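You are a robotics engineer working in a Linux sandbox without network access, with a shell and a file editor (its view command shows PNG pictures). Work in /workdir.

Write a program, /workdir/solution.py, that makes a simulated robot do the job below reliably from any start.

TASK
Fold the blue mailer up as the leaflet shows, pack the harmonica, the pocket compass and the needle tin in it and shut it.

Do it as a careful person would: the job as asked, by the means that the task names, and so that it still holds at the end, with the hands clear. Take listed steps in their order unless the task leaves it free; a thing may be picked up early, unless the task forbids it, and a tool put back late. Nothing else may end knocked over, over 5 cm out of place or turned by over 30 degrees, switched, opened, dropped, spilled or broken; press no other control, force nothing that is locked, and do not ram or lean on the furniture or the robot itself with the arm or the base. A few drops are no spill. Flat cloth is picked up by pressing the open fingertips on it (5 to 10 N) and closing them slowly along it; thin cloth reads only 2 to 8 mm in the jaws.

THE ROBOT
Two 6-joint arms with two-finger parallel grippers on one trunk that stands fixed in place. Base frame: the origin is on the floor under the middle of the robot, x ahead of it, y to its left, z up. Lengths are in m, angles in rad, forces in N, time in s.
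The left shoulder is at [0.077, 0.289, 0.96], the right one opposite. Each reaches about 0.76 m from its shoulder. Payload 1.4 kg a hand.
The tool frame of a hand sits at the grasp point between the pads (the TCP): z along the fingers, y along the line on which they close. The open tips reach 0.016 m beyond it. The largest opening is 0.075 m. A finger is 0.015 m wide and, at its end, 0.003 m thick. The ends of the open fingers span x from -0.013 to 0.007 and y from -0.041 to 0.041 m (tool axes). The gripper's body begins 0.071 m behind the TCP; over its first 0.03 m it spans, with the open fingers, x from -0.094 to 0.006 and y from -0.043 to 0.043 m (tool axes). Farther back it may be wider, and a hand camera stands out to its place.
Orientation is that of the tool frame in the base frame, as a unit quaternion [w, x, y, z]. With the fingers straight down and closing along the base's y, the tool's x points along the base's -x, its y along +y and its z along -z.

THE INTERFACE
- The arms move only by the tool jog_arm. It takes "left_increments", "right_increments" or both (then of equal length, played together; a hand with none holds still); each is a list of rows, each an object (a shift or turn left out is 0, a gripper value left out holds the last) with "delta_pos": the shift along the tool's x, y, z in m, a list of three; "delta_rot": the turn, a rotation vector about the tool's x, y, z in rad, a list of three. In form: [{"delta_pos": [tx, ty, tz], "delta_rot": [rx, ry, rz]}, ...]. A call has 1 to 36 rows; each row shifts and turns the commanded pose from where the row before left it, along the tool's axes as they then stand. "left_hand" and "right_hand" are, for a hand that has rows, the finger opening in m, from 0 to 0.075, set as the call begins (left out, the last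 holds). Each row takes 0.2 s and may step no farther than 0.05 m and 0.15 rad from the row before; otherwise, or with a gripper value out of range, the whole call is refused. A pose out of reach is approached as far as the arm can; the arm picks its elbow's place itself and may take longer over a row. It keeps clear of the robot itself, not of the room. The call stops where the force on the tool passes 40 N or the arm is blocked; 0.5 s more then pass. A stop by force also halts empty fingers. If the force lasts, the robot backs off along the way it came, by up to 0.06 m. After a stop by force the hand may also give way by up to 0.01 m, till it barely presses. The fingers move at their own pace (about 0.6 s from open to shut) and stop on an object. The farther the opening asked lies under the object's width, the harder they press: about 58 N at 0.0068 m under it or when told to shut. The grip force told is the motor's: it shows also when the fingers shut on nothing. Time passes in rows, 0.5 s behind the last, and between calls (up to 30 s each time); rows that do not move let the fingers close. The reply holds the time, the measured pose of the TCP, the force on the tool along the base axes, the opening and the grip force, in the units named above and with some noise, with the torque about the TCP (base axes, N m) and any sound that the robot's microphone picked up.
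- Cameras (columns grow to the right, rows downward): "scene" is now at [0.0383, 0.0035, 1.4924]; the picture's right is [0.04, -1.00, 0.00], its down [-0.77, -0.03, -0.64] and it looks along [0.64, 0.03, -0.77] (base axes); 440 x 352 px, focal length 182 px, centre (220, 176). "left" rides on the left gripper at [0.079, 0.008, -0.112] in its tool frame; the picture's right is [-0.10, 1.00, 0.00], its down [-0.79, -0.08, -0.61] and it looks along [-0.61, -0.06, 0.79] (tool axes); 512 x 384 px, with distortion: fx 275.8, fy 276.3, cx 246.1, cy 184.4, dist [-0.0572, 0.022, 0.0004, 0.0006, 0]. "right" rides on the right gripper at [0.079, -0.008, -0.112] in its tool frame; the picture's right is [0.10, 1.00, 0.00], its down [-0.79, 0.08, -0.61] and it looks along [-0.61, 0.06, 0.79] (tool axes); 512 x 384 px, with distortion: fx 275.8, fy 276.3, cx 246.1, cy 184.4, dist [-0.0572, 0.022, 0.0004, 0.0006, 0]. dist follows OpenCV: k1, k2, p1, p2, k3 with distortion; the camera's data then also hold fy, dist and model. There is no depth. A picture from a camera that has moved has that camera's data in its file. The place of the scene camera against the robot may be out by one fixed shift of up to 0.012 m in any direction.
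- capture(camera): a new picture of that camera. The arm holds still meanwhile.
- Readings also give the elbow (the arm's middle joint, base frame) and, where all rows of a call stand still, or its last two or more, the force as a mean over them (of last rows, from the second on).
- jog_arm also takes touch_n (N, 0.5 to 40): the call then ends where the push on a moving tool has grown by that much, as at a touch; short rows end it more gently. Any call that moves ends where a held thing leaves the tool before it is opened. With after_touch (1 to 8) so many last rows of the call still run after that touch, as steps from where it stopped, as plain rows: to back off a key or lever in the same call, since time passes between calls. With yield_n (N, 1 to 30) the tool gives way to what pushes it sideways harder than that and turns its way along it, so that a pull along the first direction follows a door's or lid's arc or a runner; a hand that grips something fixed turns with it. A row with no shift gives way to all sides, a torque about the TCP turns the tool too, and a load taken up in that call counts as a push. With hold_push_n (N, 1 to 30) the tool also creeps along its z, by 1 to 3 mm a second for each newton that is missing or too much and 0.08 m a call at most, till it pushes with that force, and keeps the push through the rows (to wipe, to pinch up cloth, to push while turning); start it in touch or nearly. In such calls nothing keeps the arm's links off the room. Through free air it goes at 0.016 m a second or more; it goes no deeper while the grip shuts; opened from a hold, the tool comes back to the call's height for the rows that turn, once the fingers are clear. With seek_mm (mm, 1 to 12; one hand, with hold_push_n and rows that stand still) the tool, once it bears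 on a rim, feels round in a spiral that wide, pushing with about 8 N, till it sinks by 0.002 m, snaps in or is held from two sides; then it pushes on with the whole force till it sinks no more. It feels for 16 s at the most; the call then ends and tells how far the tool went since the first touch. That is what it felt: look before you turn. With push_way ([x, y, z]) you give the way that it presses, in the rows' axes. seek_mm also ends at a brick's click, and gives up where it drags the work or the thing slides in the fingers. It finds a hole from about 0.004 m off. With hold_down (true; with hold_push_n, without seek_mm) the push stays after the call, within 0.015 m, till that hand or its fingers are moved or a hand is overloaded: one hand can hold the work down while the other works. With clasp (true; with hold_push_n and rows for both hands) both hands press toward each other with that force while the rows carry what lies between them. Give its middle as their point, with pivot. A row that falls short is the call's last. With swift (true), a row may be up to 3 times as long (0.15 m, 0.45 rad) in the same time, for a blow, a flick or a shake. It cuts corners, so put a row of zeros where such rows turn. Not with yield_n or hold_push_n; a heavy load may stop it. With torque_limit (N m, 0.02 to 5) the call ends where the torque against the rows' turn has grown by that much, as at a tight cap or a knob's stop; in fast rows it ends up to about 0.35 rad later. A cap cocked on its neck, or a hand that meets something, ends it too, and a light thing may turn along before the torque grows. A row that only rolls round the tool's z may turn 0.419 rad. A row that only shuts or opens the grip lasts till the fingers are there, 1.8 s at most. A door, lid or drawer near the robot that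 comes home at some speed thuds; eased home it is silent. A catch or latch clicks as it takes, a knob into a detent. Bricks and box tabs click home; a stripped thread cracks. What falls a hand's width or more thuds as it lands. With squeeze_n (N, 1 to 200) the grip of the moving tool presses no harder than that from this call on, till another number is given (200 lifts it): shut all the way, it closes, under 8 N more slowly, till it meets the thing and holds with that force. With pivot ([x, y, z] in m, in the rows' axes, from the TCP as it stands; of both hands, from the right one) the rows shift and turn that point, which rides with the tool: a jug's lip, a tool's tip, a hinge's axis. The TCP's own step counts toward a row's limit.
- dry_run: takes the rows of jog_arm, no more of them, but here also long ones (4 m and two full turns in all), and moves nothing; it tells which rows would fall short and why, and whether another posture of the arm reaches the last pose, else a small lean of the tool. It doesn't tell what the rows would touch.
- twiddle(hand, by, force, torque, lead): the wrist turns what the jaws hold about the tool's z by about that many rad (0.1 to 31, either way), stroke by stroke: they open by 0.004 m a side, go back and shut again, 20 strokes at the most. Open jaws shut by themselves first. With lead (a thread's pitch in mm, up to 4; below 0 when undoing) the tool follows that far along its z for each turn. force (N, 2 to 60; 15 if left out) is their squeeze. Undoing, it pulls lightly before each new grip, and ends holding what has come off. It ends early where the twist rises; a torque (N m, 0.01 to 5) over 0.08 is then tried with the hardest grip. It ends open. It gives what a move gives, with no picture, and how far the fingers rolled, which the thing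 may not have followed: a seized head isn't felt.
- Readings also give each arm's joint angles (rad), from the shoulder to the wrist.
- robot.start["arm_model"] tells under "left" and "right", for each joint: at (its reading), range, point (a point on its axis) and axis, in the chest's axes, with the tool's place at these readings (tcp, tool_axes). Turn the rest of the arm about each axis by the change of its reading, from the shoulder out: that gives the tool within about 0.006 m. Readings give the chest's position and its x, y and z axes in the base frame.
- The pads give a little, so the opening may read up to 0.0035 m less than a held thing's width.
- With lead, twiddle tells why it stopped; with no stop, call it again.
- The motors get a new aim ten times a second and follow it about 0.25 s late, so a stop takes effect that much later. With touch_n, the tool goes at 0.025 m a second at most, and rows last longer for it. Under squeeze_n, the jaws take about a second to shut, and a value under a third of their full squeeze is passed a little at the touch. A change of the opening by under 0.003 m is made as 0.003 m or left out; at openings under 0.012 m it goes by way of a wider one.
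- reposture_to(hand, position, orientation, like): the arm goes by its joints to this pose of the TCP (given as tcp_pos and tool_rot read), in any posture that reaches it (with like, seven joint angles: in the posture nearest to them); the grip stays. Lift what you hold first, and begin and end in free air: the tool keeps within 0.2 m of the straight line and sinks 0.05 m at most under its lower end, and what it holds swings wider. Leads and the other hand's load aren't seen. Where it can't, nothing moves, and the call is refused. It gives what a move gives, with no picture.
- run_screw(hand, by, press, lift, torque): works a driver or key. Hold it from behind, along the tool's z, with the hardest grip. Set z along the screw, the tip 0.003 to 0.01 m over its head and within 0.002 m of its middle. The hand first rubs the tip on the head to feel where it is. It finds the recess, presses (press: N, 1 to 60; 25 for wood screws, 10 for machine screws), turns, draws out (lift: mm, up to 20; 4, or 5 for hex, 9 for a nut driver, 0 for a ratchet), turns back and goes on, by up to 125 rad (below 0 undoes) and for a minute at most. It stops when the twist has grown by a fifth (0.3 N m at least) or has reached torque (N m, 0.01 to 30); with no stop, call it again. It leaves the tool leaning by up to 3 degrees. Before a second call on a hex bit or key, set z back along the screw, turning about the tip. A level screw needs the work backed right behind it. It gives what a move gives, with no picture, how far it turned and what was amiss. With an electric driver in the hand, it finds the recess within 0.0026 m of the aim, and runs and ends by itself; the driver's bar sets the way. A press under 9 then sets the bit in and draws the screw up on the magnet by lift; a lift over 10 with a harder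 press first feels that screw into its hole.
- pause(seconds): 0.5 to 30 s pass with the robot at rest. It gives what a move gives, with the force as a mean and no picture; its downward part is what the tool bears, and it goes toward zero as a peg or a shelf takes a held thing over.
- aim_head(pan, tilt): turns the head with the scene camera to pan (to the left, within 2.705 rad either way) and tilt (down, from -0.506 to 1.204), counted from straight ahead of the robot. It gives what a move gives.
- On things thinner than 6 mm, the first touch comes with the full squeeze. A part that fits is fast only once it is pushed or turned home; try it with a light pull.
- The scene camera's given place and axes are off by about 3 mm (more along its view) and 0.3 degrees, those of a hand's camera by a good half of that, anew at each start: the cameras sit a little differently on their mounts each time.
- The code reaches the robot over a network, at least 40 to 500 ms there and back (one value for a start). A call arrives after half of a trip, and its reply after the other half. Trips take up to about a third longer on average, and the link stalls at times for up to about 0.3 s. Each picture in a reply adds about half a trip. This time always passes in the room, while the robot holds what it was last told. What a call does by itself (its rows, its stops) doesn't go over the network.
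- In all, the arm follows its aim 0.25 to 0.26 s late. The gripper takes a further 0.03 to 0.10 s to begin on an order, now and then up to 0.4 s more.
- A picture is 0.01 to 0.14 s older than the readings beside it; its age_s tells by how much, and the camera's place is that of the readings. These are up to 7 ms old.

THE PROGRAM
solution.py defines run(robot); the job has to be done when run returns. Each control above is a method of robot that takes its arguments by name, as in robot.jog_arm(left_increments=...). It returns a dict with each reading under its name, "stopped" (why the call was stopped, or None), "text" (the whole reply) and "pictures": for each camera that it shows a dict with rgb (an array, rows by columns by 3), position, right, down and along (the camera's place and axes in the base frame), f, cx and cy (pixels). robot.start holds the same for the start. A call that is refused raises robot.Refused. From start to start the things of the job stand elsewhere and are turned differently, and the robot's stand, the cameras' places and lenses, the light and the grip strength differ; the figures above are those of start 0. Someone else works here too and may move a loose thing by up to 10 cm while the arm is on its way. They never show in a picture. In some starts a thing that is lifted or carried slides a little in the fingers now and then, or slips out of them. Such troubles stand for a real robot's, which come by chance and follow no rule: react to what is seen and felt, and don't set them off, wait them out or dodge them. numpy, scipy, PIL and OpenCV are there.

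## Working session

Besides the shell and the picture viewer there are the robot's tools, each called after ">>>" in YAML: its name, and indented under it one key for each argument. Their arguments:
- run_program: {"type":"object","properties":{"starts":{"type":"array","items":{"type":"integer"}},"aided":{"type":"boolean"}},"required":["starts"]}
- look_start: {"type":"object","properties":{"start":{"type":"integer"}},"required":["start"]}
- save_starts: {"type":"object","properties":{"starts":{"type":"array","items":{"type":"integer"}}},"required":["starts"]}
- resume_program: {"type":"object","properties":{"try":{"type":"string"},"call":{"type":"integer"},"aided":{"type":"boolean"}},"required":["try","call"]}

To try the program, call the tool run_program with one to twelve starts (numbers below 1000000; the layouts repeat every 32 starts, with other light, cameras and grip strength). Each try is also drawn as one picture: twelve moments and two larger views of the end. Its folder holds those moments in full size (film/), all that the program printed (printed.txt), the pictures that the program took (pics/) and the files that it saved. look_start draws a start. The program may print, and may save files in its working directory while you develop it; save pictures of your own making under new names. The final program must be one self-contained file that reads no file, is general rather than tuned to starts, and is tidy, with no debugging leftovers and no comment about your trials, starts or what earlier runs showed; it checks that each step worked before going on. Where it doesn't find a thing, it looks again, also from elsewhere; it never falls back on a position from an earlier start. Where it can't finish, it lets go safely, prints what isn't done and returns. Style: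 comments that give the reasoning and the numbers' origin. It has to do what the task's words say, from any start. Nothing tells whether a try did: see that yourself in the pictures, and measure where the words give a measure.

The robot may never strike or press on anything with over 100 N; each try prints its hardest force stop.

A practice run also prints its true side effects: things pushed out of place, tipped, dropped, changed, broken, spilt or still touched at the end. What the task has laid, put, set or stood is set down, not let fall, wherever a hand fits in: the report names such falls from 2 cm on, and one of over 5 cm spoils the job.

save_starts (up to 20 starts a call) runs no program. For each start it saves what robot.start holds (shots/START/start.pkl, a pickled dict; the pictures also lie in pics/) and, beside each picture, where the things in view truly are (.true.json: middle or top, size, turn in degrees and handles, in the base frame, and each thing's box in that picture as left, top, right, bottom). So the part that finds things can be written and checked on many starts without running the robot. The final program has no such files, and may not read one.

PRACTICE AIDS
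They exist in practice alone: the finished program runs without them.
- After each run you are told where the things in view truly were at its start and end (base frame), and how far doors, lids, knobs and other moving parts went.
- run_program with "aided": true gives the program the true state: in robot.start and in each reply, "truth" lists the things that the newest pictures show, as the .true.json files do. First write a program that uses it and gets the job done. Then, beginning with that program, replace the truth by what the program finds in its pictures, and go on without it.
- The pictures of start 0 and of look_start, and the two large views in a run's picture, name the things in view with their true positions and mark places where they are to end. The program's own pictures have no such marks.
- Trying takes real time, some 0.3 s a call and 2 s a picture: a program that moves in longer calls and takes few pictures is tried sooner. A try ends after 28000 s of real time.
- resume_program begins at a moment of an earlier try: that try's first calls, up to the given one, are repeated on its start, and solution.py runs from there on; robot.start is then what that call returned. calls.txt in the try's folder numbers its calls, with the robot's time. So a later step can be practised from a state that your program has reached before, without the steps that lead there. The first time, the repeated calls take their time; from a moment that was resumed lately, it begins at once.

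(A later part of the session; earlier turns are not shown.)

```bash
cd /workdir; cat dev/p_fold.py
```

```text
# ================================================================================================ holding the mailer

class Holder(Placer):
    """The mailer weighs next to nothing, so one hand has to hold it whenever the other bends a crease."""

    def __init__(self, robot):
        super().__init__(robot)
        self.held = None   # of the last pinch: the panel, and the hand's place and axes in that panel's drawing

    def approach(self, arm, aim, tip, opening, loose=()):
        """Hover at the pose that aim() gives and measure the mailer from there, until the two agree: someone may have
        moved it while the arm was on its way."""
        for _ in range(3):
            pos, rot = aim()
            self.travel(arm, pos, rot, tip, opening)
            self.body.settle(arm, within=3 * MM, rounds=1)
            self.measure(loose)
            if np.linalg.norm(aim()[0] - pos) < 0.015:
                break

    def hold(self, arm, spot, panel='floor', lean=35, pitch=10, force=21, brace=5, via=(0, 0, 0.07)):
        """Press the shut fingers on a level panel, and brace them (N) against the other hand's push."""
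        body, tip, folds = self.body, (5, 3 * arm.side, 14), self.box.folds

        def place():
            return self.box.folded(folds).point((*spot, CARD / 2), panel) + CARD / 2 * MM * UP

        self.aside(body.other(arm))
        self.approach(arm, lambda: (place() + self.box.way(via), self.hand(arm, lean, pitch)), tip, 0)
        body.follow(Way(arm, tip).to(place() + 0.012 * UP, self.hand(arm, lean, pitch), speed=0.02))
        body.settle(arm, within=2 * MM, rounds=2)
        push = -force * UP - brace * arm.side * self.hand(arm)[:, 1]
        body.follow(Way(arm, tip).to(place(), speed=0.005).to(push=push, rows=4))

    def unhold(self, arm, via=(0, 0, 0.08)):
        self.body.follow(Way(arm, arm.tip / MM).by(-arm.lag()[:3] * (1, 1, 0), push=NO_PUSH, rows=3)
                         .by(self.box.way(via), speed=0.015))

    def back_up(self, arm):
        """Set the shut fingertips behind the back wall, as a stop that keeps the mailer from sliding away."""
        tip = (5, 0, 13)

        def behind(out, back):
            rot = self.hand(arm, 55, -4)
            return self.box.point((53 + out, 0, 48)) - back * rot[:, 2], rot

        self.approach(arm, lambda: behind(18, 0.03), tip, 0)
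        self.body.follow(Way(arm, tip).to(*behind(10, 0), speed=0.012))
        self.body.settle(arm, within=1.5 * MM, rounds=2)
        self.body.follow(Way(arm, tip).to(*behind(0, 0), speed=0.003))

    def pinch(self, arm, name, grip, opening, folds):
        """Take a panel by its faces, coming in along the fingers. The jaws set the creases to these folds, and
        grip(mailer) gives their pose."""
        def hover():
            pos, rot = grip(self.box.folded(folds))
            return pos - 0.075 * rot[:, 2], rot

        self.aside(self.body.other(arm))
        self.approach(arm, hover, TIP, opening)
        self.box = self.box.folded(folds)
        pos, rot = grip(self.box)
        self.body.follow(Way(arm, TIP).to(pos - 0.06 * rot[:, 2], rot, speed=0.012))
        self.body.settle(arm, within=2 * MM, rounds=2)
        self.body.follow(Way(arm, TIP).to(pos, speed=0.012))
        self.close_on(arm, name)

    def close_on(self, arm, name):
        """Shut in two steps, so that the card isn't knocked aside, and note where the hand sits on the panel.
        A rolled side, three layers thick, is fast to the floor and goes by its name."""
        thickness = (3 if name == 'floor' else 1) * CARD * MM
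        self.body.settle(arm, within=1.5 * MM, rounds=2)
        self.body.rest(arm, opening=thickness + 0.006)
        self.body.rest(arm, rows=3, opening=0)
        if abs(arm.gap - thickness) >= 0.002:
            raise Trouble('the %s hand has missed the %s' % (arm.hand, name))
        pos, rot = arm.pose(arm.q_aim, np.array(TIP) * MM)
        self.held = name, self.box.local(pos, name), self.box.frame(name)[0].T @ rot

    def pinch_front(self, arm):
        """Take the standing front wall from above, the hand leaning away along it. Where that is toward the robot,
        a grip no nearer than x = 0.348 keeps the hand's camera 20 mm from the plate that the arms stand on."""
        tilt = rot_x(-30 * arm.side) @ rot_z(-90 * arm.side) @ DOWN
        spot = -90, np.clip((self.box.x - 0.348) / MM, 12, 45) * arm.side, CARD / 2
        self.pinch(arm, FRONT, lambda box: (box.point(spot, FRONT), rot_z(box.yaw) @ tilt), 0.036, {FRONT: 90})

    def pinch_tuck(self, arm, fold=16):
        """Take the tuck flap from above. That holds the lid, leaning back so that its wings clear the sides."""
        tilt = rot_y(6 - fold) @ rot_x(-30 * arm.side) @ rot_z(-90 * arm.side) @ DOWN
        spot = 232, 35 * arm.side, CARD / 2
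        self.pinch(arm, TUCK, lambda box: (box.point(spot, TUCK), rot_z(box.yaw) @ tilt), 0.06, {LID: -6, TUCK: fold})

    def pinch_side(self, arm):
        """Take a rolled side from above."""
        self.pinch(arm, 'floor', lambda box: (box.point((-5, 85 * arm.side, 32)), self.hand(arm, 0, 28)), 0.04, {})

    def pinch_ear(self, arm):
        """Take the folded back ear from above, and set the back wall upright by it."""
        name = arm.hand + ' back ear'

        def grip(box):
            rot = box.frame(name)[0] @ box.folded({BACK: 90}).frame(name)[0].T @ self.hand(arm, 0, 40)
            return box.point((82, 115 * arm.side, CARD / 2), name), rot

        self.pinch(arm, name, grip, 0.036, {name: 90})
        self.carry(arm, self.box.sweep([BACK], [self.box.folds[BACK]], [90], step=4))

    def carry(self, arm, states, weight=0.0):
        """Take the pinched panel through these states of the mailer, bearing down on it with a weight (N)."""
        (name, spot, rot), way = self.held, Way(arm, TIP)
        for box in states:
            way.to(box.point(spot, name), box.frame(name)[0] @ rot, push=-weight * UP)
        self.body.follow(way)
        self.box = states[-1]

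    def move_to(self, arm, place, rounds=3):
        """Slide the pinched mailer to (x, y, yaw), by 10 mm and 3 degrees a row."""
        start, end = self.box.state()[:3], np.array(place)
        count = int(max(abs(end - start)[2] / 3, np.linalg.norm((end - start)[:2]) / 0.01)) + 2
        self.carry(arm, [self.box.moved(*at) for at in np.linspace(start, end, count)])
        self.body.settle(arm, within=1.5 * MM, rounds=rounds)

    def press_down(self, arm):
        """The soft arm alone would let the pinched mailer wander; under 12 N, the table's friction keeps it."""
        self.body.follow(Way(arm, TIP).to(push=-12 * UP, rows=3))

    def tip_box(self, arm, angle):
        """Tip the pinched mailer about the edge of its floor on the holder's side, and lift it 1 mm for each degree."""
        name, spot, rot = self.held
        edge, spin = self.box.point((0, 88 * arm.side, 0)), turn(self.box.way((1, 0, 0)), -angle * arm.side * DEG)
        pos, rot = edge + spin @ (self.box.point(spot, name) - edge), spin @ self.box.frame(name)[0] @ rot
        self.body.follow(Way(arm, TIP).to(push=NO_PUSH, rows=2).to(pos + angle * MM * UP, rot, rows=4))
        self.body.settle(arm, within=1.5 * MM, rounds=2)


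# =================================================================================================== bending creases

# A crease that is bent and held keeps about 0.63 of what passes the first 9 degrees. So most have to go to about 145
# to stay near 90; the tuck flap is bent less, as it has to spring out against the front wall.
TUCK_BEND, TUCK_REST = 86, 48


class Folder(Holder):
    """The working hand's moves. The pushes follow from the creases' moments: some 0.2 N m for a wall, a fifth of
    that for an ear."""

    def lift(self, arm, name, spot, moment, end_on):
        """Start a flat flap, which no finger gets under: a pad presses end-on (N) against its cut edge and carries it
        up to 44 degrees by friction. The first 21 degrees are elastic; the crease's moment (N m) grows over them."""
        body, panel, gap = self.body, PANELS[name], 30
        tip, spot = (1, gap / 2 * arm.side, 14), np.array([*spot, 0.0])
        radius = (spot - panel.hinge) @ panel.outward * MM
        self.approach(arm, lambda: (self.box.point(spot + 10 * panel.outward, name) + 0.06 * UP, self.hand(arm, 8)),
                      tip, gap * MM)
        box, rot = self.box, self.hand(arm, 8)
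        start, outward = box.point(spot, name), box.way(panel.outward, name)
        body.follow(Way(arm, tip).to(start + 0.007 * (outward + UP), rot, speed=0.015))
        body.settle(arm, within=2 * MM, rounds=2)
        # The fingertip slides up to the edge on the table, so that it can't ride up on the card.
        body.follow(Way(arm, tip).to(start + 0.005 * outward, push=-3 * UP, speed=0.004)
                    .to(start, push=-3 * UP - 5 * outward, rows=3).to(push=-3 * UP - end_on * outward, rows=3)
                    .to(push=-end_on * outward, rows=2))

        def station(fold, share):
            bent = box.folded({name: fold})
            along, normal = bent.way(panel.outward, name), bent.way(UP, name)
            return bent.point(spot, name), rot, normal * share * moment / radius - end_on * along, [normal]

        finger, rest = Finger(arm, tip, [7]), box.folds[name]
        rising = [station(fold, min(1, (fold - rest) / 21)) for fold in np.arange(rest + 2, 45, 2)]
        if self.steer(finger, rising, chunk=3, astray=0.022):
            self.steer(finger, [station(44 - 21 * s, 1 - s) for s in np.linspace(0.2, 1, 5)], chunk=5)
        self.box = box.folded({name: 12})
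        body.follow(Way(arm, tip).to(push=NO_PUSH, rows=3).by(0.025 * self.box.way(panel.outward, name), speed=0.01)
                    .by(0.04 * UP, speed=0.02))

    def bend(self, finger, station, first, angle, seconds, back_to):
        """Push a flap from first to an angle, hold it there, and go back with it so that it doesn't snap."""
        self.steer(finger, [station(fold) for fold in np.r_[np.arange(first, angle, 5), [angle] * 6]])
        if seconds:
            self.robot.pause(seconds=seconds)
        self.steer(finger, [station(fold) for fold in np.arange(angle, back_to, -6)])

    def tilt_up(self, arm, name, spot, angle, pitch=8, holder=None):
        """Slide one finger's pad under a flap's edge and raise it. Where the flap lies flat, the hand that holds the
        mailer tips it for that moment. At a lean of 53 degrees, the hand's body just clears the table."""
        body, gap, panel = self.body, 40, PANELS[name]
        tip = (3, gap / 2 * arm.side, 16)

        def under(out):
            point = self.box.point((*spot, 0), name) + out * self.box.way(panel.outward)
            return np.r_[point[:2], TABLE + 0.006 if holder else max(TABLE + 0.004, point[2] - 0.008)]

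        self.approach(arm, lambda: (under(0.04) + 0.05 * UP, self.hand(arm, 53, pitch)), tip, gap * MM)
        box, outward = self.box, self.box.way(panel.outward)
        if holder:
            self.tip_box(holder, 5)
        body.follow(Way(arm, tip).to(under(0.033), self.hand(arm, 53, pitch), speed=0.012))
        body.settle(arm, within=1.5 * MM, rounds=2)
        body.follow(Way(arm, tip).to(under(0.008), speed=0.005))
        if holder:
            self.tip_box(holder, 0)
            self.press_down(holder)

        def station(fold):
            bent = box.folded({name: fold})
            normal, along = bent.way(UP, name), bent.way(panel.outward, name)
            rot = self.hand(arm, np.interp(fold, (0, 120), (53, 38)), pitch)
            return bent.point((*spot, 0), name), rot, 3 * normal, [normal, along]

        self.bend(Finger(arm, tip, (9, 2.5)), station, box.folds[name], angle, 0, 0.65 * angle)
        body.follow(Way(arm, tip).to(station(0.4 * angle)[0] + 0.01 * outward, push=NO_PUSH, speed=0.008)
                    .by(0.035 * outward, speed=0.01))
        self.box = box.folded({name: 0.6 * (angle - 9)})

    def scoop(self, arm, name, spot):
        """Take a low flap by its faces: the lower finger goes under its edge and lifts it into line with the jaws,
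        which can't lie flatter than 36 degrees. A flap that is steeper than 20 passes straight between them."""
        body, panel, opening = self.body, PANELS[name], 0.026

        def raised():
            return self.box.folded({name: max(self.box.folds[name], 36)})

        def under(out):
            along, normal = -raised().way(panel.outward, name), raised().way(UP, name)
            rot = np.array([cross(normal, along), normal, along]).T
            rot = rot if rot[0, 0] < 0 else rot * (-1, -1, 1)   # the camera toward the robot
            sloped = self.box.folded({name: 1.3 * max(self.box.folds[name] - 20, 0)})
            point = self.box.point((*spot, 0), name) + out * sloped.way(panel.outward, name)
            point[2] = max(TABLE + 0.007, point[2] - 0.008)
            return point + opening / 2 * normal, rot @ rot_y(-22)

        self.approach(arm, lambda: (under(0.046)[0] + 0.05 * UP, under(0)[1]), TIP, opening)
        body.follow(Way(arm, TIP).to(*under(0.036), speed=0.012))
        body.settle(arm, within=2 * MM, rounds=2)
        body.follow(Way(arm, TIP).to(under(0.006)[0], speed=0.006))
        self.box = raised()
        body.follow(Way(arm, TIP).to(self.box.point((*spot, CARD / 2), name), speed=0.005))
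        self.close_on(arm, name)

    def raise_lid(self, arm):
        """Lift the back wall by the far end of the lid; a light pull along it keeps the creases between straight."""
        self.scoop(arm, TUCK, (253, 0))
        box, (_, spot, rot), chain = self.box, self.held, (BACK, LID, TUCK)

        def stations(pull, *keys):
            return [(bent.point(spot, TUCK), bent.frame(TUCK)[0] @ rot, bent.way((pull, 0, 0), LID),
                     [bent.way(UP, LID), np.r_[0, 0, 0, bent.way((0, 1, 0))]])
                    for bent in box.sweep(chain, *keys, step=4)]

        finger, start = Finger(arm, TIP, (10, 0.6)), [box.folds[name] for name in chain]
        self.steer(finger, stations(1, start, (start[0] + 15, 8, 14), (80, 8, 7)))
        self.robot.pause(seconds=5)
        self.steer(finger, stations(0, (80, 8, 7), (45, 2, 17)))
        self.let_go(arm)
        self.box = box.folded({BACK: 40, LID: 0, TUCK: 17})

    def push_wall(self, arm, name, v, angle, last_lean, pitch):
        """Reach in under a wall that is raised a little, and push it over with the shut fingertips, 48 mm from its
        crease. Behind the back wall, the hand has to come in from beyond the lid."""
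        body, tip, outward, before = self.body, (3, -2 * arm.side, 16), PANELS[name].outward, self.box
        spot = 99.5 * outward + (0, v, 0)

        def station(fold):
            bent = self.box.folded({name: fold})
            normal, along = bent.way(UP, name), bent.way(outward, name)
            return (bent.point(spot, name), self.hand(arm, np.interp(fold, (70, 120), (56, last_lean)), pitch),
                    normal * np.clip((fold - self.box.folds[name] + 8) / 12, 0, 4), [normal, along])

        def ahead(out, up=0.0):
            pos, rot = station(max(16, self.box.folds[name] - 25))[:2]
            return pos + self.box.way(out * outward + up * UP), rot

        far = np.interp(self.box.folds[name], (40, 80), (0.17, 0.05)) if name == BACK else 0.03
        self.approach(arm, lambda: ahead(far + 0.03, 0.02), tip, 0, loose=[name])
        if self.box.folds[name] < 15:
            raise Trouble('the %s lies too low to reach under it' % name)
        # The holder hides the floor from the head, and 3 mm here would bend the front wall 4 degrees too far.
        if name == FRONT and np.hypot(self.box.x - before.x, self.box.y - before.y) < 0.015:
            self.box = self.box.moved(before.x, before.y, before.yaw)
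        body.follow(Way(arm, tip).to(*ahead(far, 0.008 * (name == BACK)), speed=0.012))
        body.settle(arm, within=2 * MM, rounds=2)
        body.follow(Way(arm, tip).to(*ahead(0), speed=0.008))
        self.bend(Finger(arm, tip, (9, 2.5)), station, max(20, self.box.folds[name] - 20), angle, 15, 95)
        body.follow(Way(arm, tip).to(station(70)[0] + self.box.way(0.03 * outward), push=NO_PUSH, speed=0.008))
        # Near the end of the bend, the ears meet the flat sides and are bent back a little.
        ears = [ear for ear in ears_of('left') + ears_of('right') if PANELS[ear].parent == name]
        self.box = self.box.folded({name: 86, **dict.fromkeys(ears, -14)})

    def push_flap(self, arm, name):
        """Bend an ear or a wing of the lid in with the shut fingertips."""
        body, tip, panel = self.body, (1, 0, 11), PANELS[name]
        # Where to push (u, v), from and to which fold, the hand's last pitch, and the crease's resistance (N).
        # The ears are hard to see against the blue behind them, so the push starts behind any place where they can be.
        u, v, first, angle, pitch, force = {FRONT: (-72, 123, -54, 140, 15, 1.0), BACK: (72, 123, -35, 138, 24, 1.0),
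                                            LID: (172, 119, -20, 162, 40, 1.6)}[panel.parent]

        def station(fold):
            bent = self.box.folded({name: fold})
            normal, rot = bent.way(UP, name), self.hand(arm, 52, np.interp(fold, (90, 140), (27, pitch)))
            return (bent.point((u, v * arm.side, -4), name), rot, normal * np.clip(fold / 12, 0, force),
                    [normal, bent.way(panel.outward, name)])

        def beside(fold, out, up):
            pos, rot = station(fold)[:2]
            return pos + self.box.way((0, out * arm.side, up)), rot

        self.approach(arm, lambda: beside(first, 0.045, 0.035), tip, 0)
        body.follow(Way(arm, tip).to(*beside(first, 0, 0), speed=0.012))
        body.settle(arm, within=2 * MM, rounds=2)
        self.bend(Finger(arm, tip, (5, 2.5)), station, first + 6, angle, 12, 75)
        body.follow(Way(arm, tip).to(station(60)[0], push=NO_PUSH, speed=0.008)
                    .to(beside(60, 0.05, 0.03)[0], speed=0.012))
        self.box = self.box.folded({name: 84})

    def true_front(self, arm):
        """Nudge the front wall upright: a rising side levers it outward by its ear, which then props the side up."""
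        tip = (-1, 0, 14)

        def before(out, up=0):
            return self.box.point((-53 - out, 45 * arm.side, 50 + up)), self.hand(arm, 25, 20)

        self.approach(arm, lambda: before(30, 30), tip, 0, loose=[arm.hand + ' outer wall'])
        self.body.follow(Way(arm, tip).to(*before(22), speed=0.012))
        self.body.settle(arm, within=2 * MM, rounds=2)
        self.body.follow(Way(arm, tip).to(*before(-3), push=self.box.way((3, 0, 0)), speed=0.004).stay(10)
                         .to(*before(25), push=NO_PUSH, speed=0.008))
        self.box = self.box.folded({FRONT: 87})

    def roll_in(self, arm):
        """One finger sweeps the side over its ears and down inside, until the jaws have it double between them.
        Returns whether its tab has then clicked into the floor."""
        body, side, gap, pitch = self.body, arm.side, 50, 48
        tip, (outer, _, inner) = (4, -side * gap / 2, 15), side_of(arm.hand)

        def station(v, w, lean, force, slope):
            normal, along = (self.box.way((0, side * np.sin(a * DEG), -np.cos(a * DEG))) for a in (slope, slope - 90))
            return self.box.point((26, side * v, w)), self.hand(arm, lean, pitch), force * normal, [normal, along]

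        def hover():
            pos, rot = station(*keys[0])[:2]
            return pos + self.box.way((0, 0.04 * side, 0.01)), rot

        # The keys (v, w, lean, force, slope of the card) first raise the straight side about its foot, pushing 108 mm
        # up it. Then they follow the inner wall as it swings in about the wall's top.
        keys = [(88.3 + 108 * np.cos(a * DEG), 108 * np.sin(a * DEG), 52, 1.5 * min(1, (a - 30) / 40), a - 180)
                for a in range(30, 91, 5)]
        path = np.array([(88, 108, 52, 3, -90), (70, 102, 50, 3, -68), (55, 91, 45, 3, -45), (47, 78, 34, 3, -22),
                         (44.7, 66, 25, 3, 0), (42, 50, 15, 3, 20), (42, 33, 6, 3, 35)])
        if self.box.folds[inner] > 35:   # rolled before and sprung open: the other finger raises the outer wall
            path[:2] = (108, 80, 52, 0, -90), (80, 85, 50, 2, -68)
            keys = [path[0]]
        keys += list(np.linspace(path[:-1], path[1:], 5, axis=1)[:, 1:].reshape(-1, 5))
        self.approach(arm, hover, tip, gap * MM, loose=[outer])
        if self.box.folds[outer] < 20:
            raise Trouble('the %s side has not come up' % arm.hand)
        box, stations, body.heard = self.box, [station(*key) for key in keys], ''
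        body.follow(Way(arm, tip).to(*stations[0][:2], speed=0.01))
        body.settle(arm, within=2 * MM, rounds=2)
        self.steer(Finger(arm, tip, (9, 2.5)), stations + stations[-1:] * 4)
        tip, rot = (4, 0, 15), self.hand(arm, 0, pitch)
        body.follow(Way(arm, tip).to(box.point((28, side * 72, 28)), rot, push=-2 * UP, rows=3), openings={arm: 0.036})
        body.follow(Way(arm, tip).to(box.point((32, side * 82, 22)), push=-1 * UP, rows=3), openings={arm: 0.022})
        self.box = box.folded(dict.fromkeys(side_of(arm.hand), 90))
        clicked = any(self.seat(arm, pitch, *grip) for grip in ((8, 0.3), (5, 0.5), (12, 0.3), (8, 0)))
        self.let_go(arm, back=0.09)
        return clicked

    def seat(self, arm, pitch, squeeze, twist):
        """The tab only finds its slot while the inner wall lies against the ears. A hard squeeze takes it there, a
        light one (N) and a twist (N m) keep it there, and the palm between the fingers presses it home from the top."""
        body, box, side, tip, palm = self.body, self.box, arm.side, (4, 0, 15), (6, 0, -71)
        torque = box.way((side * twist, 0, 0))
        body.follow(Way(arm, tip).to(box.point((32, side * 85, 23)), self.hand(arm, 0, pitch), push=NO_PUSH, rows=3))
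        body.rest(arm, rows=3, opening=0, squeeze_n=FULL_SQUEEZE)
        body.rest(arm, rows=3, opening=0, squeeze_n=squeeze)
        body.follow(Way(arm, palm).to(box.point((-28, side * 84, 66)), self.hand(arm, -2, pitch),
                                      push=np.r_[-10 * UP, torque], speed=0.004))
        body.rest(arm)
        body.follow(Way(arm, palm).to(push=np.r_[-19 * UP, torque], rows=3))
        body.rest(arm, rows=3)
        body.rest(arm, rows=2, opening=0.016, squeeze_n=FULL_SQUEEZE)
        return 'click' in body.heard

    def bend_tuck(self, arm):
        """Bend the pinched tuck flap forward as far as the wrist can follow; 4 N keep the mailer from tipping. Where
        it comes to rest, the cameras see it edge-on, so the check is that it has stayed in the jaws all the way."""
        chain, bent = (LID, TUCK), (-10, TUCK_BEND)
        start = [self.box.folds[name] for name in chain]
        self.carry(arm, self.box.sweep(chain, start, (-7, TUCK_REST), bent, step=3), weight=4)
        if arm.gap < 0.001 or np.linalg.norm(arm.lag()[3:]) > 15 * DEG:
            raise Trouble('the tuck flap has not gone with the hand')
        self.robot.pause(seconds=5)
        self.carry(arm, self.box.sweep(chain, bent, (-3, TUCK_REST), step=3), weight=2)

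    def close_lid(self, arm):
        """Straddle the corner between lid and tuck flap: the front finger pushes the flap down, the jaws carry the
        corner as a wedge into the mailer, and the rear finger presses the lid home. The flap passes the front wall
        from 107 degrees on, and at 115 it meets the wings. Bent beyond 130 it would no longer press on that wall,
        which is what holds the lid."""
        body, v, tuck, corner = self.body, 8 * arm.side, 120, PANELS[TUCK].hinge[0]

        def hand(pitch):
            return rot_z(self.box.yaw) @ rot_y(-pitch) @ rot_x(-20 * arm.side) @ rot_z(-90 * arm.side) @ DOWN

        def on_tuck(bent, force, pitch=1, closing=0):
            normal, out = bent.way(UP, TUCK), np.interp(bent.folds[TUCK], (50, 110, tuck), (37, 44, 40))
            return (bent.point((corner + out, v, 0), TUCK), hand(pitch), force * normal + closing * bent.way(UP, LID),
                    [normal, bent.way((1, 0, 0), TUCK)])

        def wedge(fold):
            return on_tuck(self.box.folded({LID: fold, TUCK: tuck}), 4.5, 1 + fold / 2, min(1.5, fold / 10))

        def on_lid(fold, pitch, force):
            bent = self.box.folded({LID: fold})
            normal = bent.way(UP, LID)
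            return bent.point((corner - 42, v, 0), LID), hand(pitch), force * normal, [normal, bent.way((1, 0, 0), LID)]

        def set_jaws(gap, which, station):
            """Change the opening (mm) while the front (-1) or the rear (1) finger stays on its station."""
            finger.tip = (2, which * arm.side * gap / 2, 16)
            body.follow(finger.way([station] * 2), openings={arm: gap * MM})
            finger.make_up(station[3])

        finger = Finger(arm, (2, -arm.side * 26, 16), (3, 2.5))
        self.approach(arm, lambda: (on_tuck(self.box, 0)[0] + 0.04 * UP, hand(10)), finger.tip, 0.052)
        lid, first = self.box.folds[LID], self.box.folds[TUCK]
        body.follow(Way(arm, finger.tip).to(on_tuck(self.box, 0)[0] + 0.01 * UP, hand(1), speed=0.008))
        body.settle(arm, within=1.5 * MM, rounds=3)
        self.steer(finger, [on_tuck(bent, min(2.5, (bent.folds[TUCK] - first) / 8))
                            for bent in self.box.sweep((LID, TUCK), (lid, first), (lid + 2, 90), (0, 110), step=4)])
        finger = Finger(arm, finger.tip, (1.5, 7), (-7, -4))
        set_jaws(40, -1, wedge(2))
        self.steer(finger, [wedge(fold) for fold in [*range(4, 46, 3), *range(46, 69, 2), 68, 68]])
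        # With the lid at 68 degrees, the flap's edge is behind the front wall, unless something has kept the hand up.
        for _ in range(5):
            if arm.lag()[2] > -0.003:
                break
            self.steer(finger, [wedge(68)] * 2)
        else:
            raise Trouble('the tuck flap does not pass the front wall')
        finger = Finger(arm, finger.tip, (5, 2.5))
        for gap, pitch in ((48, 24), (54, 14), (66, 8)):
            set_jaws(gap, 1, on_lid(69, pitch, 2.5))
        self.steer(finger, [on_lid(fold, 8, 4) for fold in [*range(72, 94, 3), 94, 94]])
        self.robot.pause(seconds=5)
        body.follow(Way(arm, finger.tip).by(0.06 * UP, push=NO_PUSH, speed=0.004))
        self.box = self.box.folded({LID: 90, TUCK: 90})

    def press_lid(self, arm):
        """Press the lid right down near its front edge, and keep it there for its crease to set."""
        self.box = self.box.folded({LID: 90, TUCK: 90})
        self.hold(arm, (190, 15 * arm.side), LID, lean=10, pitch=15, force=14, brace=0)
        self.robot.pause(seconds=10)
        self.unhold(arm)
```

```bash
cd /workdir; cat dev/q_job.py dev/o_place.py
```

```text
# ========================================================================================================== the job

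class Job(Folder):
    """The steps of the leaflet. Each one ends with a check, and can be run again from what a failed try has left."""

    def __init__(self, robot):
        super().__init__(robot)
        self.again = False   # whether the present step has failed before

    def fold_of(self, name):
        self.measure([name], doubt=45)
        return self.box.folds[name]

    def check(self, name, least):
        if self.fold_of(name) < least:
            raise Trouble('the %s stands at %.0f degrees only' % (name, self.box.folds[name]))

    def start_flap(self, holder, spot, panel, name, edge, moment):
        """Get a flat flap off the table, pressing harder on its edge with each try. At 9 degrees, the gap under its
        edge takes a fingertip."""
        if self.box.folds[name] > 9:
            return
        self.hold(holder, spot, panel)
        for end_on in (12, 13, 14, 15):
            self.lift(self.body.other(holder), name, edge, moment, end_on)
            if self.fold_of(name) > 9:
                self.unhold(holder)
                return
        raise Trouble('the %s does not come off the table' % name)

    def start_front(self):
        """Raise the front wall so far that the shut fingers get under it later, while the floor is easy to hold."""
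        left, right = self.arms
        self.start_flap(left, (-5, 25), 'floor', FRONT, (-114.3, 25), 0.24)
        if self.box.folds[FRONT] <= 21:
            self.hold(left, (15, 25), force=18, brace=2)
            self.tilt_up(right, FRONT, (-105, 25), 50)
            self.check(FRONT, 21)
            self.unhold(left)

    def fold_back(self):
        """The back wall has no free edge: it comes up by the tuck flap and the lid, and is then pushed from behind."""
        left, right = self.arms
        if self.box.folds[BACK] < 20:
            self.start_flap(right, (165, 0), LID, TUCK, (271.2, 0), 0.2)
        self.hold(right, (-20, 0), force=19, brace=0, lean=42)
        if self.box.folds[BACK] < 20:
            self.raise_lid(left)
        self.push_wall(left, BACK, 0, 148, 35, 10)
        self.unhold(right)
        self.check(BACK, 72)

    def fold_front(self):
        """The holder stands upright in the far corner of the floor, clear of the wall as it comes over."""
        left, right = self.arms
        self.hold(left, (22, 36), force=20, brace=2, lean=-4, pitch=24, via=(-0.022, 0.01, 0.085))
        self.push_wall(right, FRONT, -22, 144, 56, 0)
        self.unhold(left, via=(-0.022, 0.01, 0.1))
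        self.check(FRONT, 76)

    def fold_ears(self, arm):
        """The other hand turns the mailer's lid away from the robot, so that each hand has a side, and holds it.
        The front ear has to give way first, and is pushed again as the fingers may drag it out on their way back."""
        holder, (front, back) = self.body.other(arm), ears_of(arm.hand)
        self.pinch_front(holder)
        self.move_to(holder, self.lengthwise)
        self.press_down(holder)
        for name in (front, back, front):
            self.push_flap(arm, name)
            self.check(name, 55)
        self.let_go(holder)

    def fold_side(self, arm):
        """Roll a side over its ears. The other hand holds its own back ear, or its own side once that is rolled.
        A side that stands by itself at the start of a further try has latched unheard."""
        holder, outer = self.body.other(arm), arm.hand + ' outer wall'
        second, standing = holder.hand + ' outer wall' in self.fast, self.box.folds[outer] > 84
        if self.again and self.box.folds[outer] < 25:   # ears that stick out by 20 degrees keep the side down
            for side in [arm] if second else [arm, holder]:
                self.fold_ears(side)
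        if second:
            self.pinch_side(holder)
            self.move_to(holder, self.lengthwise)
        else:
            self.pinch_ear(holder)
        self.press_down(holder)
        if self.box.folds[outer] < 25:
            self.tilt_up(arm, outer, (0, 203 * arm.side), 88, pitch=15, holder=holder)
        if not second:
            self.true_front(arm)
        clicked = self.roll_in(arm)
        self.let_go(holder)
        self.check(outer, 78)
        if not clicked and not standing:
            raise Trouble('the %s side has not clicked home' % arm.hand)
        self.box = self.box.folded(dict.fromkeys([FRONT, BACK, *ears_of(arm.hand)], 90))
        self.fast.update(side_of(arm.hand), ears_of(arm.hand), [FRONT, BACK] if second else [])

    def put_in(self, thing, *place):
        """Pack a thing; first bring the mailer back if it has strayed from where both hands reach into it."""
        self.aside(*self.arms)
        self.measure()
        away = self.box.state()[:3] - self.lengthwise
        if np.linalg.norm(away[:2]) > 0.03 or abs(away[2]) > 10:
            holder = self.left if away[1] > 0 else self.right
            self.pinch_side(holder)
            self.move_to(holder, self.lengthwise)
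            self.let_go(holder, back=0.09)
            self.aside(holder)
            self.measure()
        self.pack(thing, *place)

    def fold_wing(self, arm):
        holder, name = self.body.other(arm), arm.hand + ' lid wing'
        if self.box.folds[name] < 65:
            self.pinch_tuck(holder)
            self.push_flap(arm, name)
            self.check(name, 65)
            self.let_go(holder)

    def fold_tuck(self):
        """The left hand draws the mailer to where its wrist turns farthest, and bends the flap there. The right wrist,
        behind the mailer, needs 0.24 m from there to the leaflet."""
        left, right = self.arms
        self.pinch_tuck(left, np.clip(self.box.folds[TUCK], 16, 45))
        x = np.clip(0.42 + self.table.room((0.42, -0.05)) - 0.24, 0.40, 0.42)
        self.move_to(left, (x, 0.05, 0), rounds=0)
        self.back_up(right)
        self.bend_tuck(left)
        self.let_go(left)
        self.aside(left)
        self.measure()

    def shut(self):
        """A lid whose flap has stayed outside springs back to 55 degrees or less."""
        left, right = self.arms
        if self.box.folds[LID] < 65:
            self.box = self.box.folded({TUCK: TUCK_REST})
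            self.back_up(right)
            self.close_lid(left)
            self.aside(left, right)
            self.check(LID, 65)
        self.press_lid(left)
        self.aside(left)
        self.check(LID, 78)

    def steps(self):
        """What each step is to do, the creases that a failed try may leave anywhere, and the call. The harmonica
        lies along the back wall, the compass and the tin side by side in front of it."""
        (left, right), (harmonica, compass, tin) = self.arms, self.things
        return [('finding the blank and the things', [], self.take_stock),
                ('laying the blank out', [], self.lay_out),
                ('raising the front wall', [FRONT], self.start_front),
                ('folding the back wall', [BACK, LID, TUCK], self.fold_back),
                ('folding the front wall', [FRONT], self.fold_front),
                ('folding the right ears', ears_of('right'), self.fold_ears, right),
                ('folding the left ears', ears_of('left'), self.fold_ears, left),
                ('rolling the right side in', side_of('right'), self.fold_side, right),
                ('rolling the left side in', side_of('left'), self.fold_side, left),
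                ('packing the harmonica', [], self.put_in, harmonica, 23, 0, 12, 19),
                ('packing the pocket compass', [], self.put_in, compass, -18, -26, 22),
                ('packing the needle tin', [], self.put_in, tin, -18, 30, 22),
                ('folding the left lid wing', ['left lid wing'], self.fold_wing, left),
                ('folding the right lid wing', ['right lid wing'], self.fold_wing, right),
                ('folding the tuck flap', [LID], self.fold_tuck),
                ('shutting the lid', [LID], self.shut)]

    def withdraw(self):
        """Stop pushing, put down what is carried, let go of the card and take both hands away. A hand that is down
        among the walls opens only a little."""
        for arm in self.arms:
            arm.relax()
        self.body.rest(*self.arms, rows=3)
        if self.grip and self.holds(self.grip[1], self.grip[0]):
            self.put_away(self.box.cloud()[:, :2])
        self.grip = None
        for arm in self.arms:
            arm.load, height = NO_LOAD, arm.pose()[0][2] - TABLE
            if height < 0.2:
                with contextlib.suppress(Trouble):
                    self.let_go(arm, WIDE_OPEN if height > 0.11 else min(WIDE_OPEN, arm.gap + 0.016))
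        self.aside(*self.arms)

    def insist(self, creases, step, *args):
        """Run a step; where it fails in any way, withdraw, look at the mailer afresh and run it again, four times in
        all. Returns None, or what went wrong the last time."""
        failure = None
        for _ in range(4):
            self.again = failure is not None
            try:
                if self.again and self.table:
                    self.measure(creases, doubt=45, shift=0.05)
                step(*args)
                return None
            except Exception as error:   # whatever it was, the hands must not stay on the work
                failure = error
            for _ in range(2):
                    self.withdraw()
                    break
        return failure


def run(robot):
    job = Job(robot)
    steps = job.steps()
    for index, (task, *step) in enumerate(steps):
        failure = job.insist(*step)
        if failure is not None:
            print('Gave up on %s: %s.' % (task, failure))
            print('Not done: %s.' % ', '.join(later[0] for later in steps[index:]))
            return
    print('The mailer is folded, packed and shut.')


# ============================================================================================= laying the blank out

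PIVOT = np.array([40.0, 0, 0])   # the flat blank fits in a circle of 237 mm about this point of its drawing


class Placer(Packer):
    """Makes room on the table and slides the flat blank to where both hands can work on it."""

    def __init__(self, robot):
        super().__init__(robot)
        self.crosswise = None    # x, y and yaw for folding the walls: the lid to the left
        self.lengthwise = None   # the same for all that follows: the lid away from the robot

    def take_stock(self):
        views = self.survey()
        tints = [tints_of(view, self.box) for view in views]
        self.table = Table(views, tints, self.box)
        self.find_things(self.things, views, tints)
        for look_again in (True, True, False):
            lost = [thing for thing in self.things if thing.pos is None]
            if lost and not look_again:
                raise Trouble('the %s is nowhere to be seen' % lost[0].name)
            if lost:
                self.search_table(lost)
        self.table.take_out(self.things)
        self.choose_places()

    def choose_places(self):
        """The work is done near x = 0.42, where both arms reach best, and midway between the wall and the kit.
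        The floor stays on the table, and the blank's circle 15 mm from the leaflet."""
        table = self.table
        strip = table.places[table.bare & (np.abs(table.places[..., 0] - 0.48) < 0.06)][:, 1]
        y = np.clip(np.percentile(strip, (2, 98)).mean() - 0.03, -0.06, 0.05)
        x = max(0.42, table.edge + 0.10)
        self.lengthwise = x, y, 0.0
        while table.room((x, min(y, 0) + 0.04)) < 0.252 and x > table.edge + 0.07:
            x -= 0.005
        self.crosswise = x, min(y, 0), 90.0

    def stroke(self, box):
        """The next stroke toward the crosswise place, in five stages; none once the blank is there. The hands can
        follow for 0.14 m and 55 degrees. Where that comes within 12 mm of the leaflet, shift first and turn later."""
        pivot = box.point(PIVOT)[:2]
        shift, spin = Mailer(*self.crosswise).point(PIVOT)[:2] - pivot, wrap(self.crosswise[2] - box.yaw)
        if np.linalg.norm(shift) < 0.012 and abs(spin) < 4:
            return []
        shift, spin = shift / (np.linalg.norm(shift) // 0.14 + 1), spin / (abs(spin) // 55 + 1)
        for turned, shifted in itertools.product((1, 0.5, 0), (1, 0.5)):
            pivots = np.linspace(pivot, pivot + shifted * shift, 5)
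            yaws = np.linspace(box.yaw, box.yaw + turned * spin, 5)
            stages = [Mailer(*(at - rot_z(yaw)[:2] @ PIVOT * MM), yaw) for at, yaw in zip(pivots, yaws)]
            rooms = [self.table.room(stage.cloud()).min() for stage in stages]
            if min(rooms) >= min(0.012, rooms[0]):
                break
        return stages

    def clear_table(self):
        """Move the things that lie where the blank will pass, or where the hands will work close over the table:
        in the blank's circle, and in a strip to either side of each of its two places."""
        clouds, stages = [], [self.box]
        while stages and len(clouds) < 40:
            clouds += [stage.cloud()[:, :2] for stage in stages]
            stages = self.stroke(stages[-1])
        places = self.table.places.reshape(-1, 2)
        for (x, y, _), right, left in ((self.crosswise, -0.3, 0.4), (self.lengthwise, -0.35, 0.35)):
            ahead, beside = (places - (x, y)).T
            strip = (ahead > -0.06) & (ahead < 0.10) & (beside > right) & (beside < left)
            clouds.append(places[strip | (np.hypot(ahead, beside) < 0.235)])
        keep_out = np.vstack(clouds)
        distance = self.table.distance(keep_out)
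        for _ in range(8):
            in_the_way = [thing for thing in self.things
                          if thing.pos is None or distance[self.table.cell(thing.cloud())].min() < 0.01]
            if not in_the_way:
                break
            self.park(in_the_way[0], keep_out)

    def slide(self, stages):
        """A fingertip of each hand presses on the blank with 7 N, and both carry it through the stages. Each takes
        the spot that stays nearest to where it reaches best, and that has the table under it all the way."""
        body, tip, press, paths = self.body, (4, 0, 14), -7 * UP, {}
        spots = np.array([(u, v, CARD) for u in range(-100, 251, 10) for v in range(-200, 201, 10)
                          if abs(v) <= (200 if abs(u) <= 30 else 110 if abs(u) <= 80 else 60)])
        tracks = np.array([stage.point(spots) for stage in stages])
        for arm in self.arms:
            cost = np.linalg.norm(tracks[..., :2] - (0.40, self.crosswise[1] + 0.02 + 0.17 * arm.side), axis=2).max(0)
            cost += 5 * np.maximum(self.table.edge + 0.025 - tracks[..., 0].min(0), 0)
            paths[arm] = path = tracks[:, cost.argmin()]
            self.travel(arm, path[0] + 0.05 * UP, self.outreach(arm, path[0]), tip, 0)
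        body.settle(*self.arms, within=3 * MM, rounds=1)
        self.measure()
        if np.linalg.norm(self.box.point(spots) - tracks[0], axis=1).max() > 0.012:
            return   # it has been moved meanwhile, so the stroke has to be planned anew
        body.follow(*(Way(arm, tip).to(path[0] + 0.008 * UP, speed=0.012).to(path[0], speed=0.004)
                      .to(push=press, rows=2) for arm, path in paths.items()))
        ways = [Way(arm, tip) for arm in paths]
        rows = int(max(np.linalg.norm(path[1] - path[0]) for path in paths.values()) / 0.008) + 1
        for way, path in zip(ways, paths.values()):
            way.to(push=press + 4 * unit(path[1] - path[0]), rows=2)   # 4 N is about what the blank drags with
            for before, point in zip(path, path[1:]):
                way.to(point, self.outreach(way.arm, point), push=press + 4 * unit(point - before), rows=rows)
        body.follow(*ways)
        body.follow(*(Way(arm, tip).by(-arm.lag()[:3] * (1, 1, 0), push=press, rows=2).to(push=NO_PUSH, rows=2)
                      .by(0.06 * UP, speed=0.012) for arm in self.arms))
        self.box = stages[-1]
        self.measure(shift=0.02)

    def lay_out(self):
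        self.clear_table()
        for _ in range(12):
            stages = self.stroke(self.box)
            if not stages:
                self.box = self.box.moved(self.box.x, self.box.y, wrap(self.box.yaw))
                return
            self.slide(stages)
        raise Trouble('the blank does not slide into place')
```

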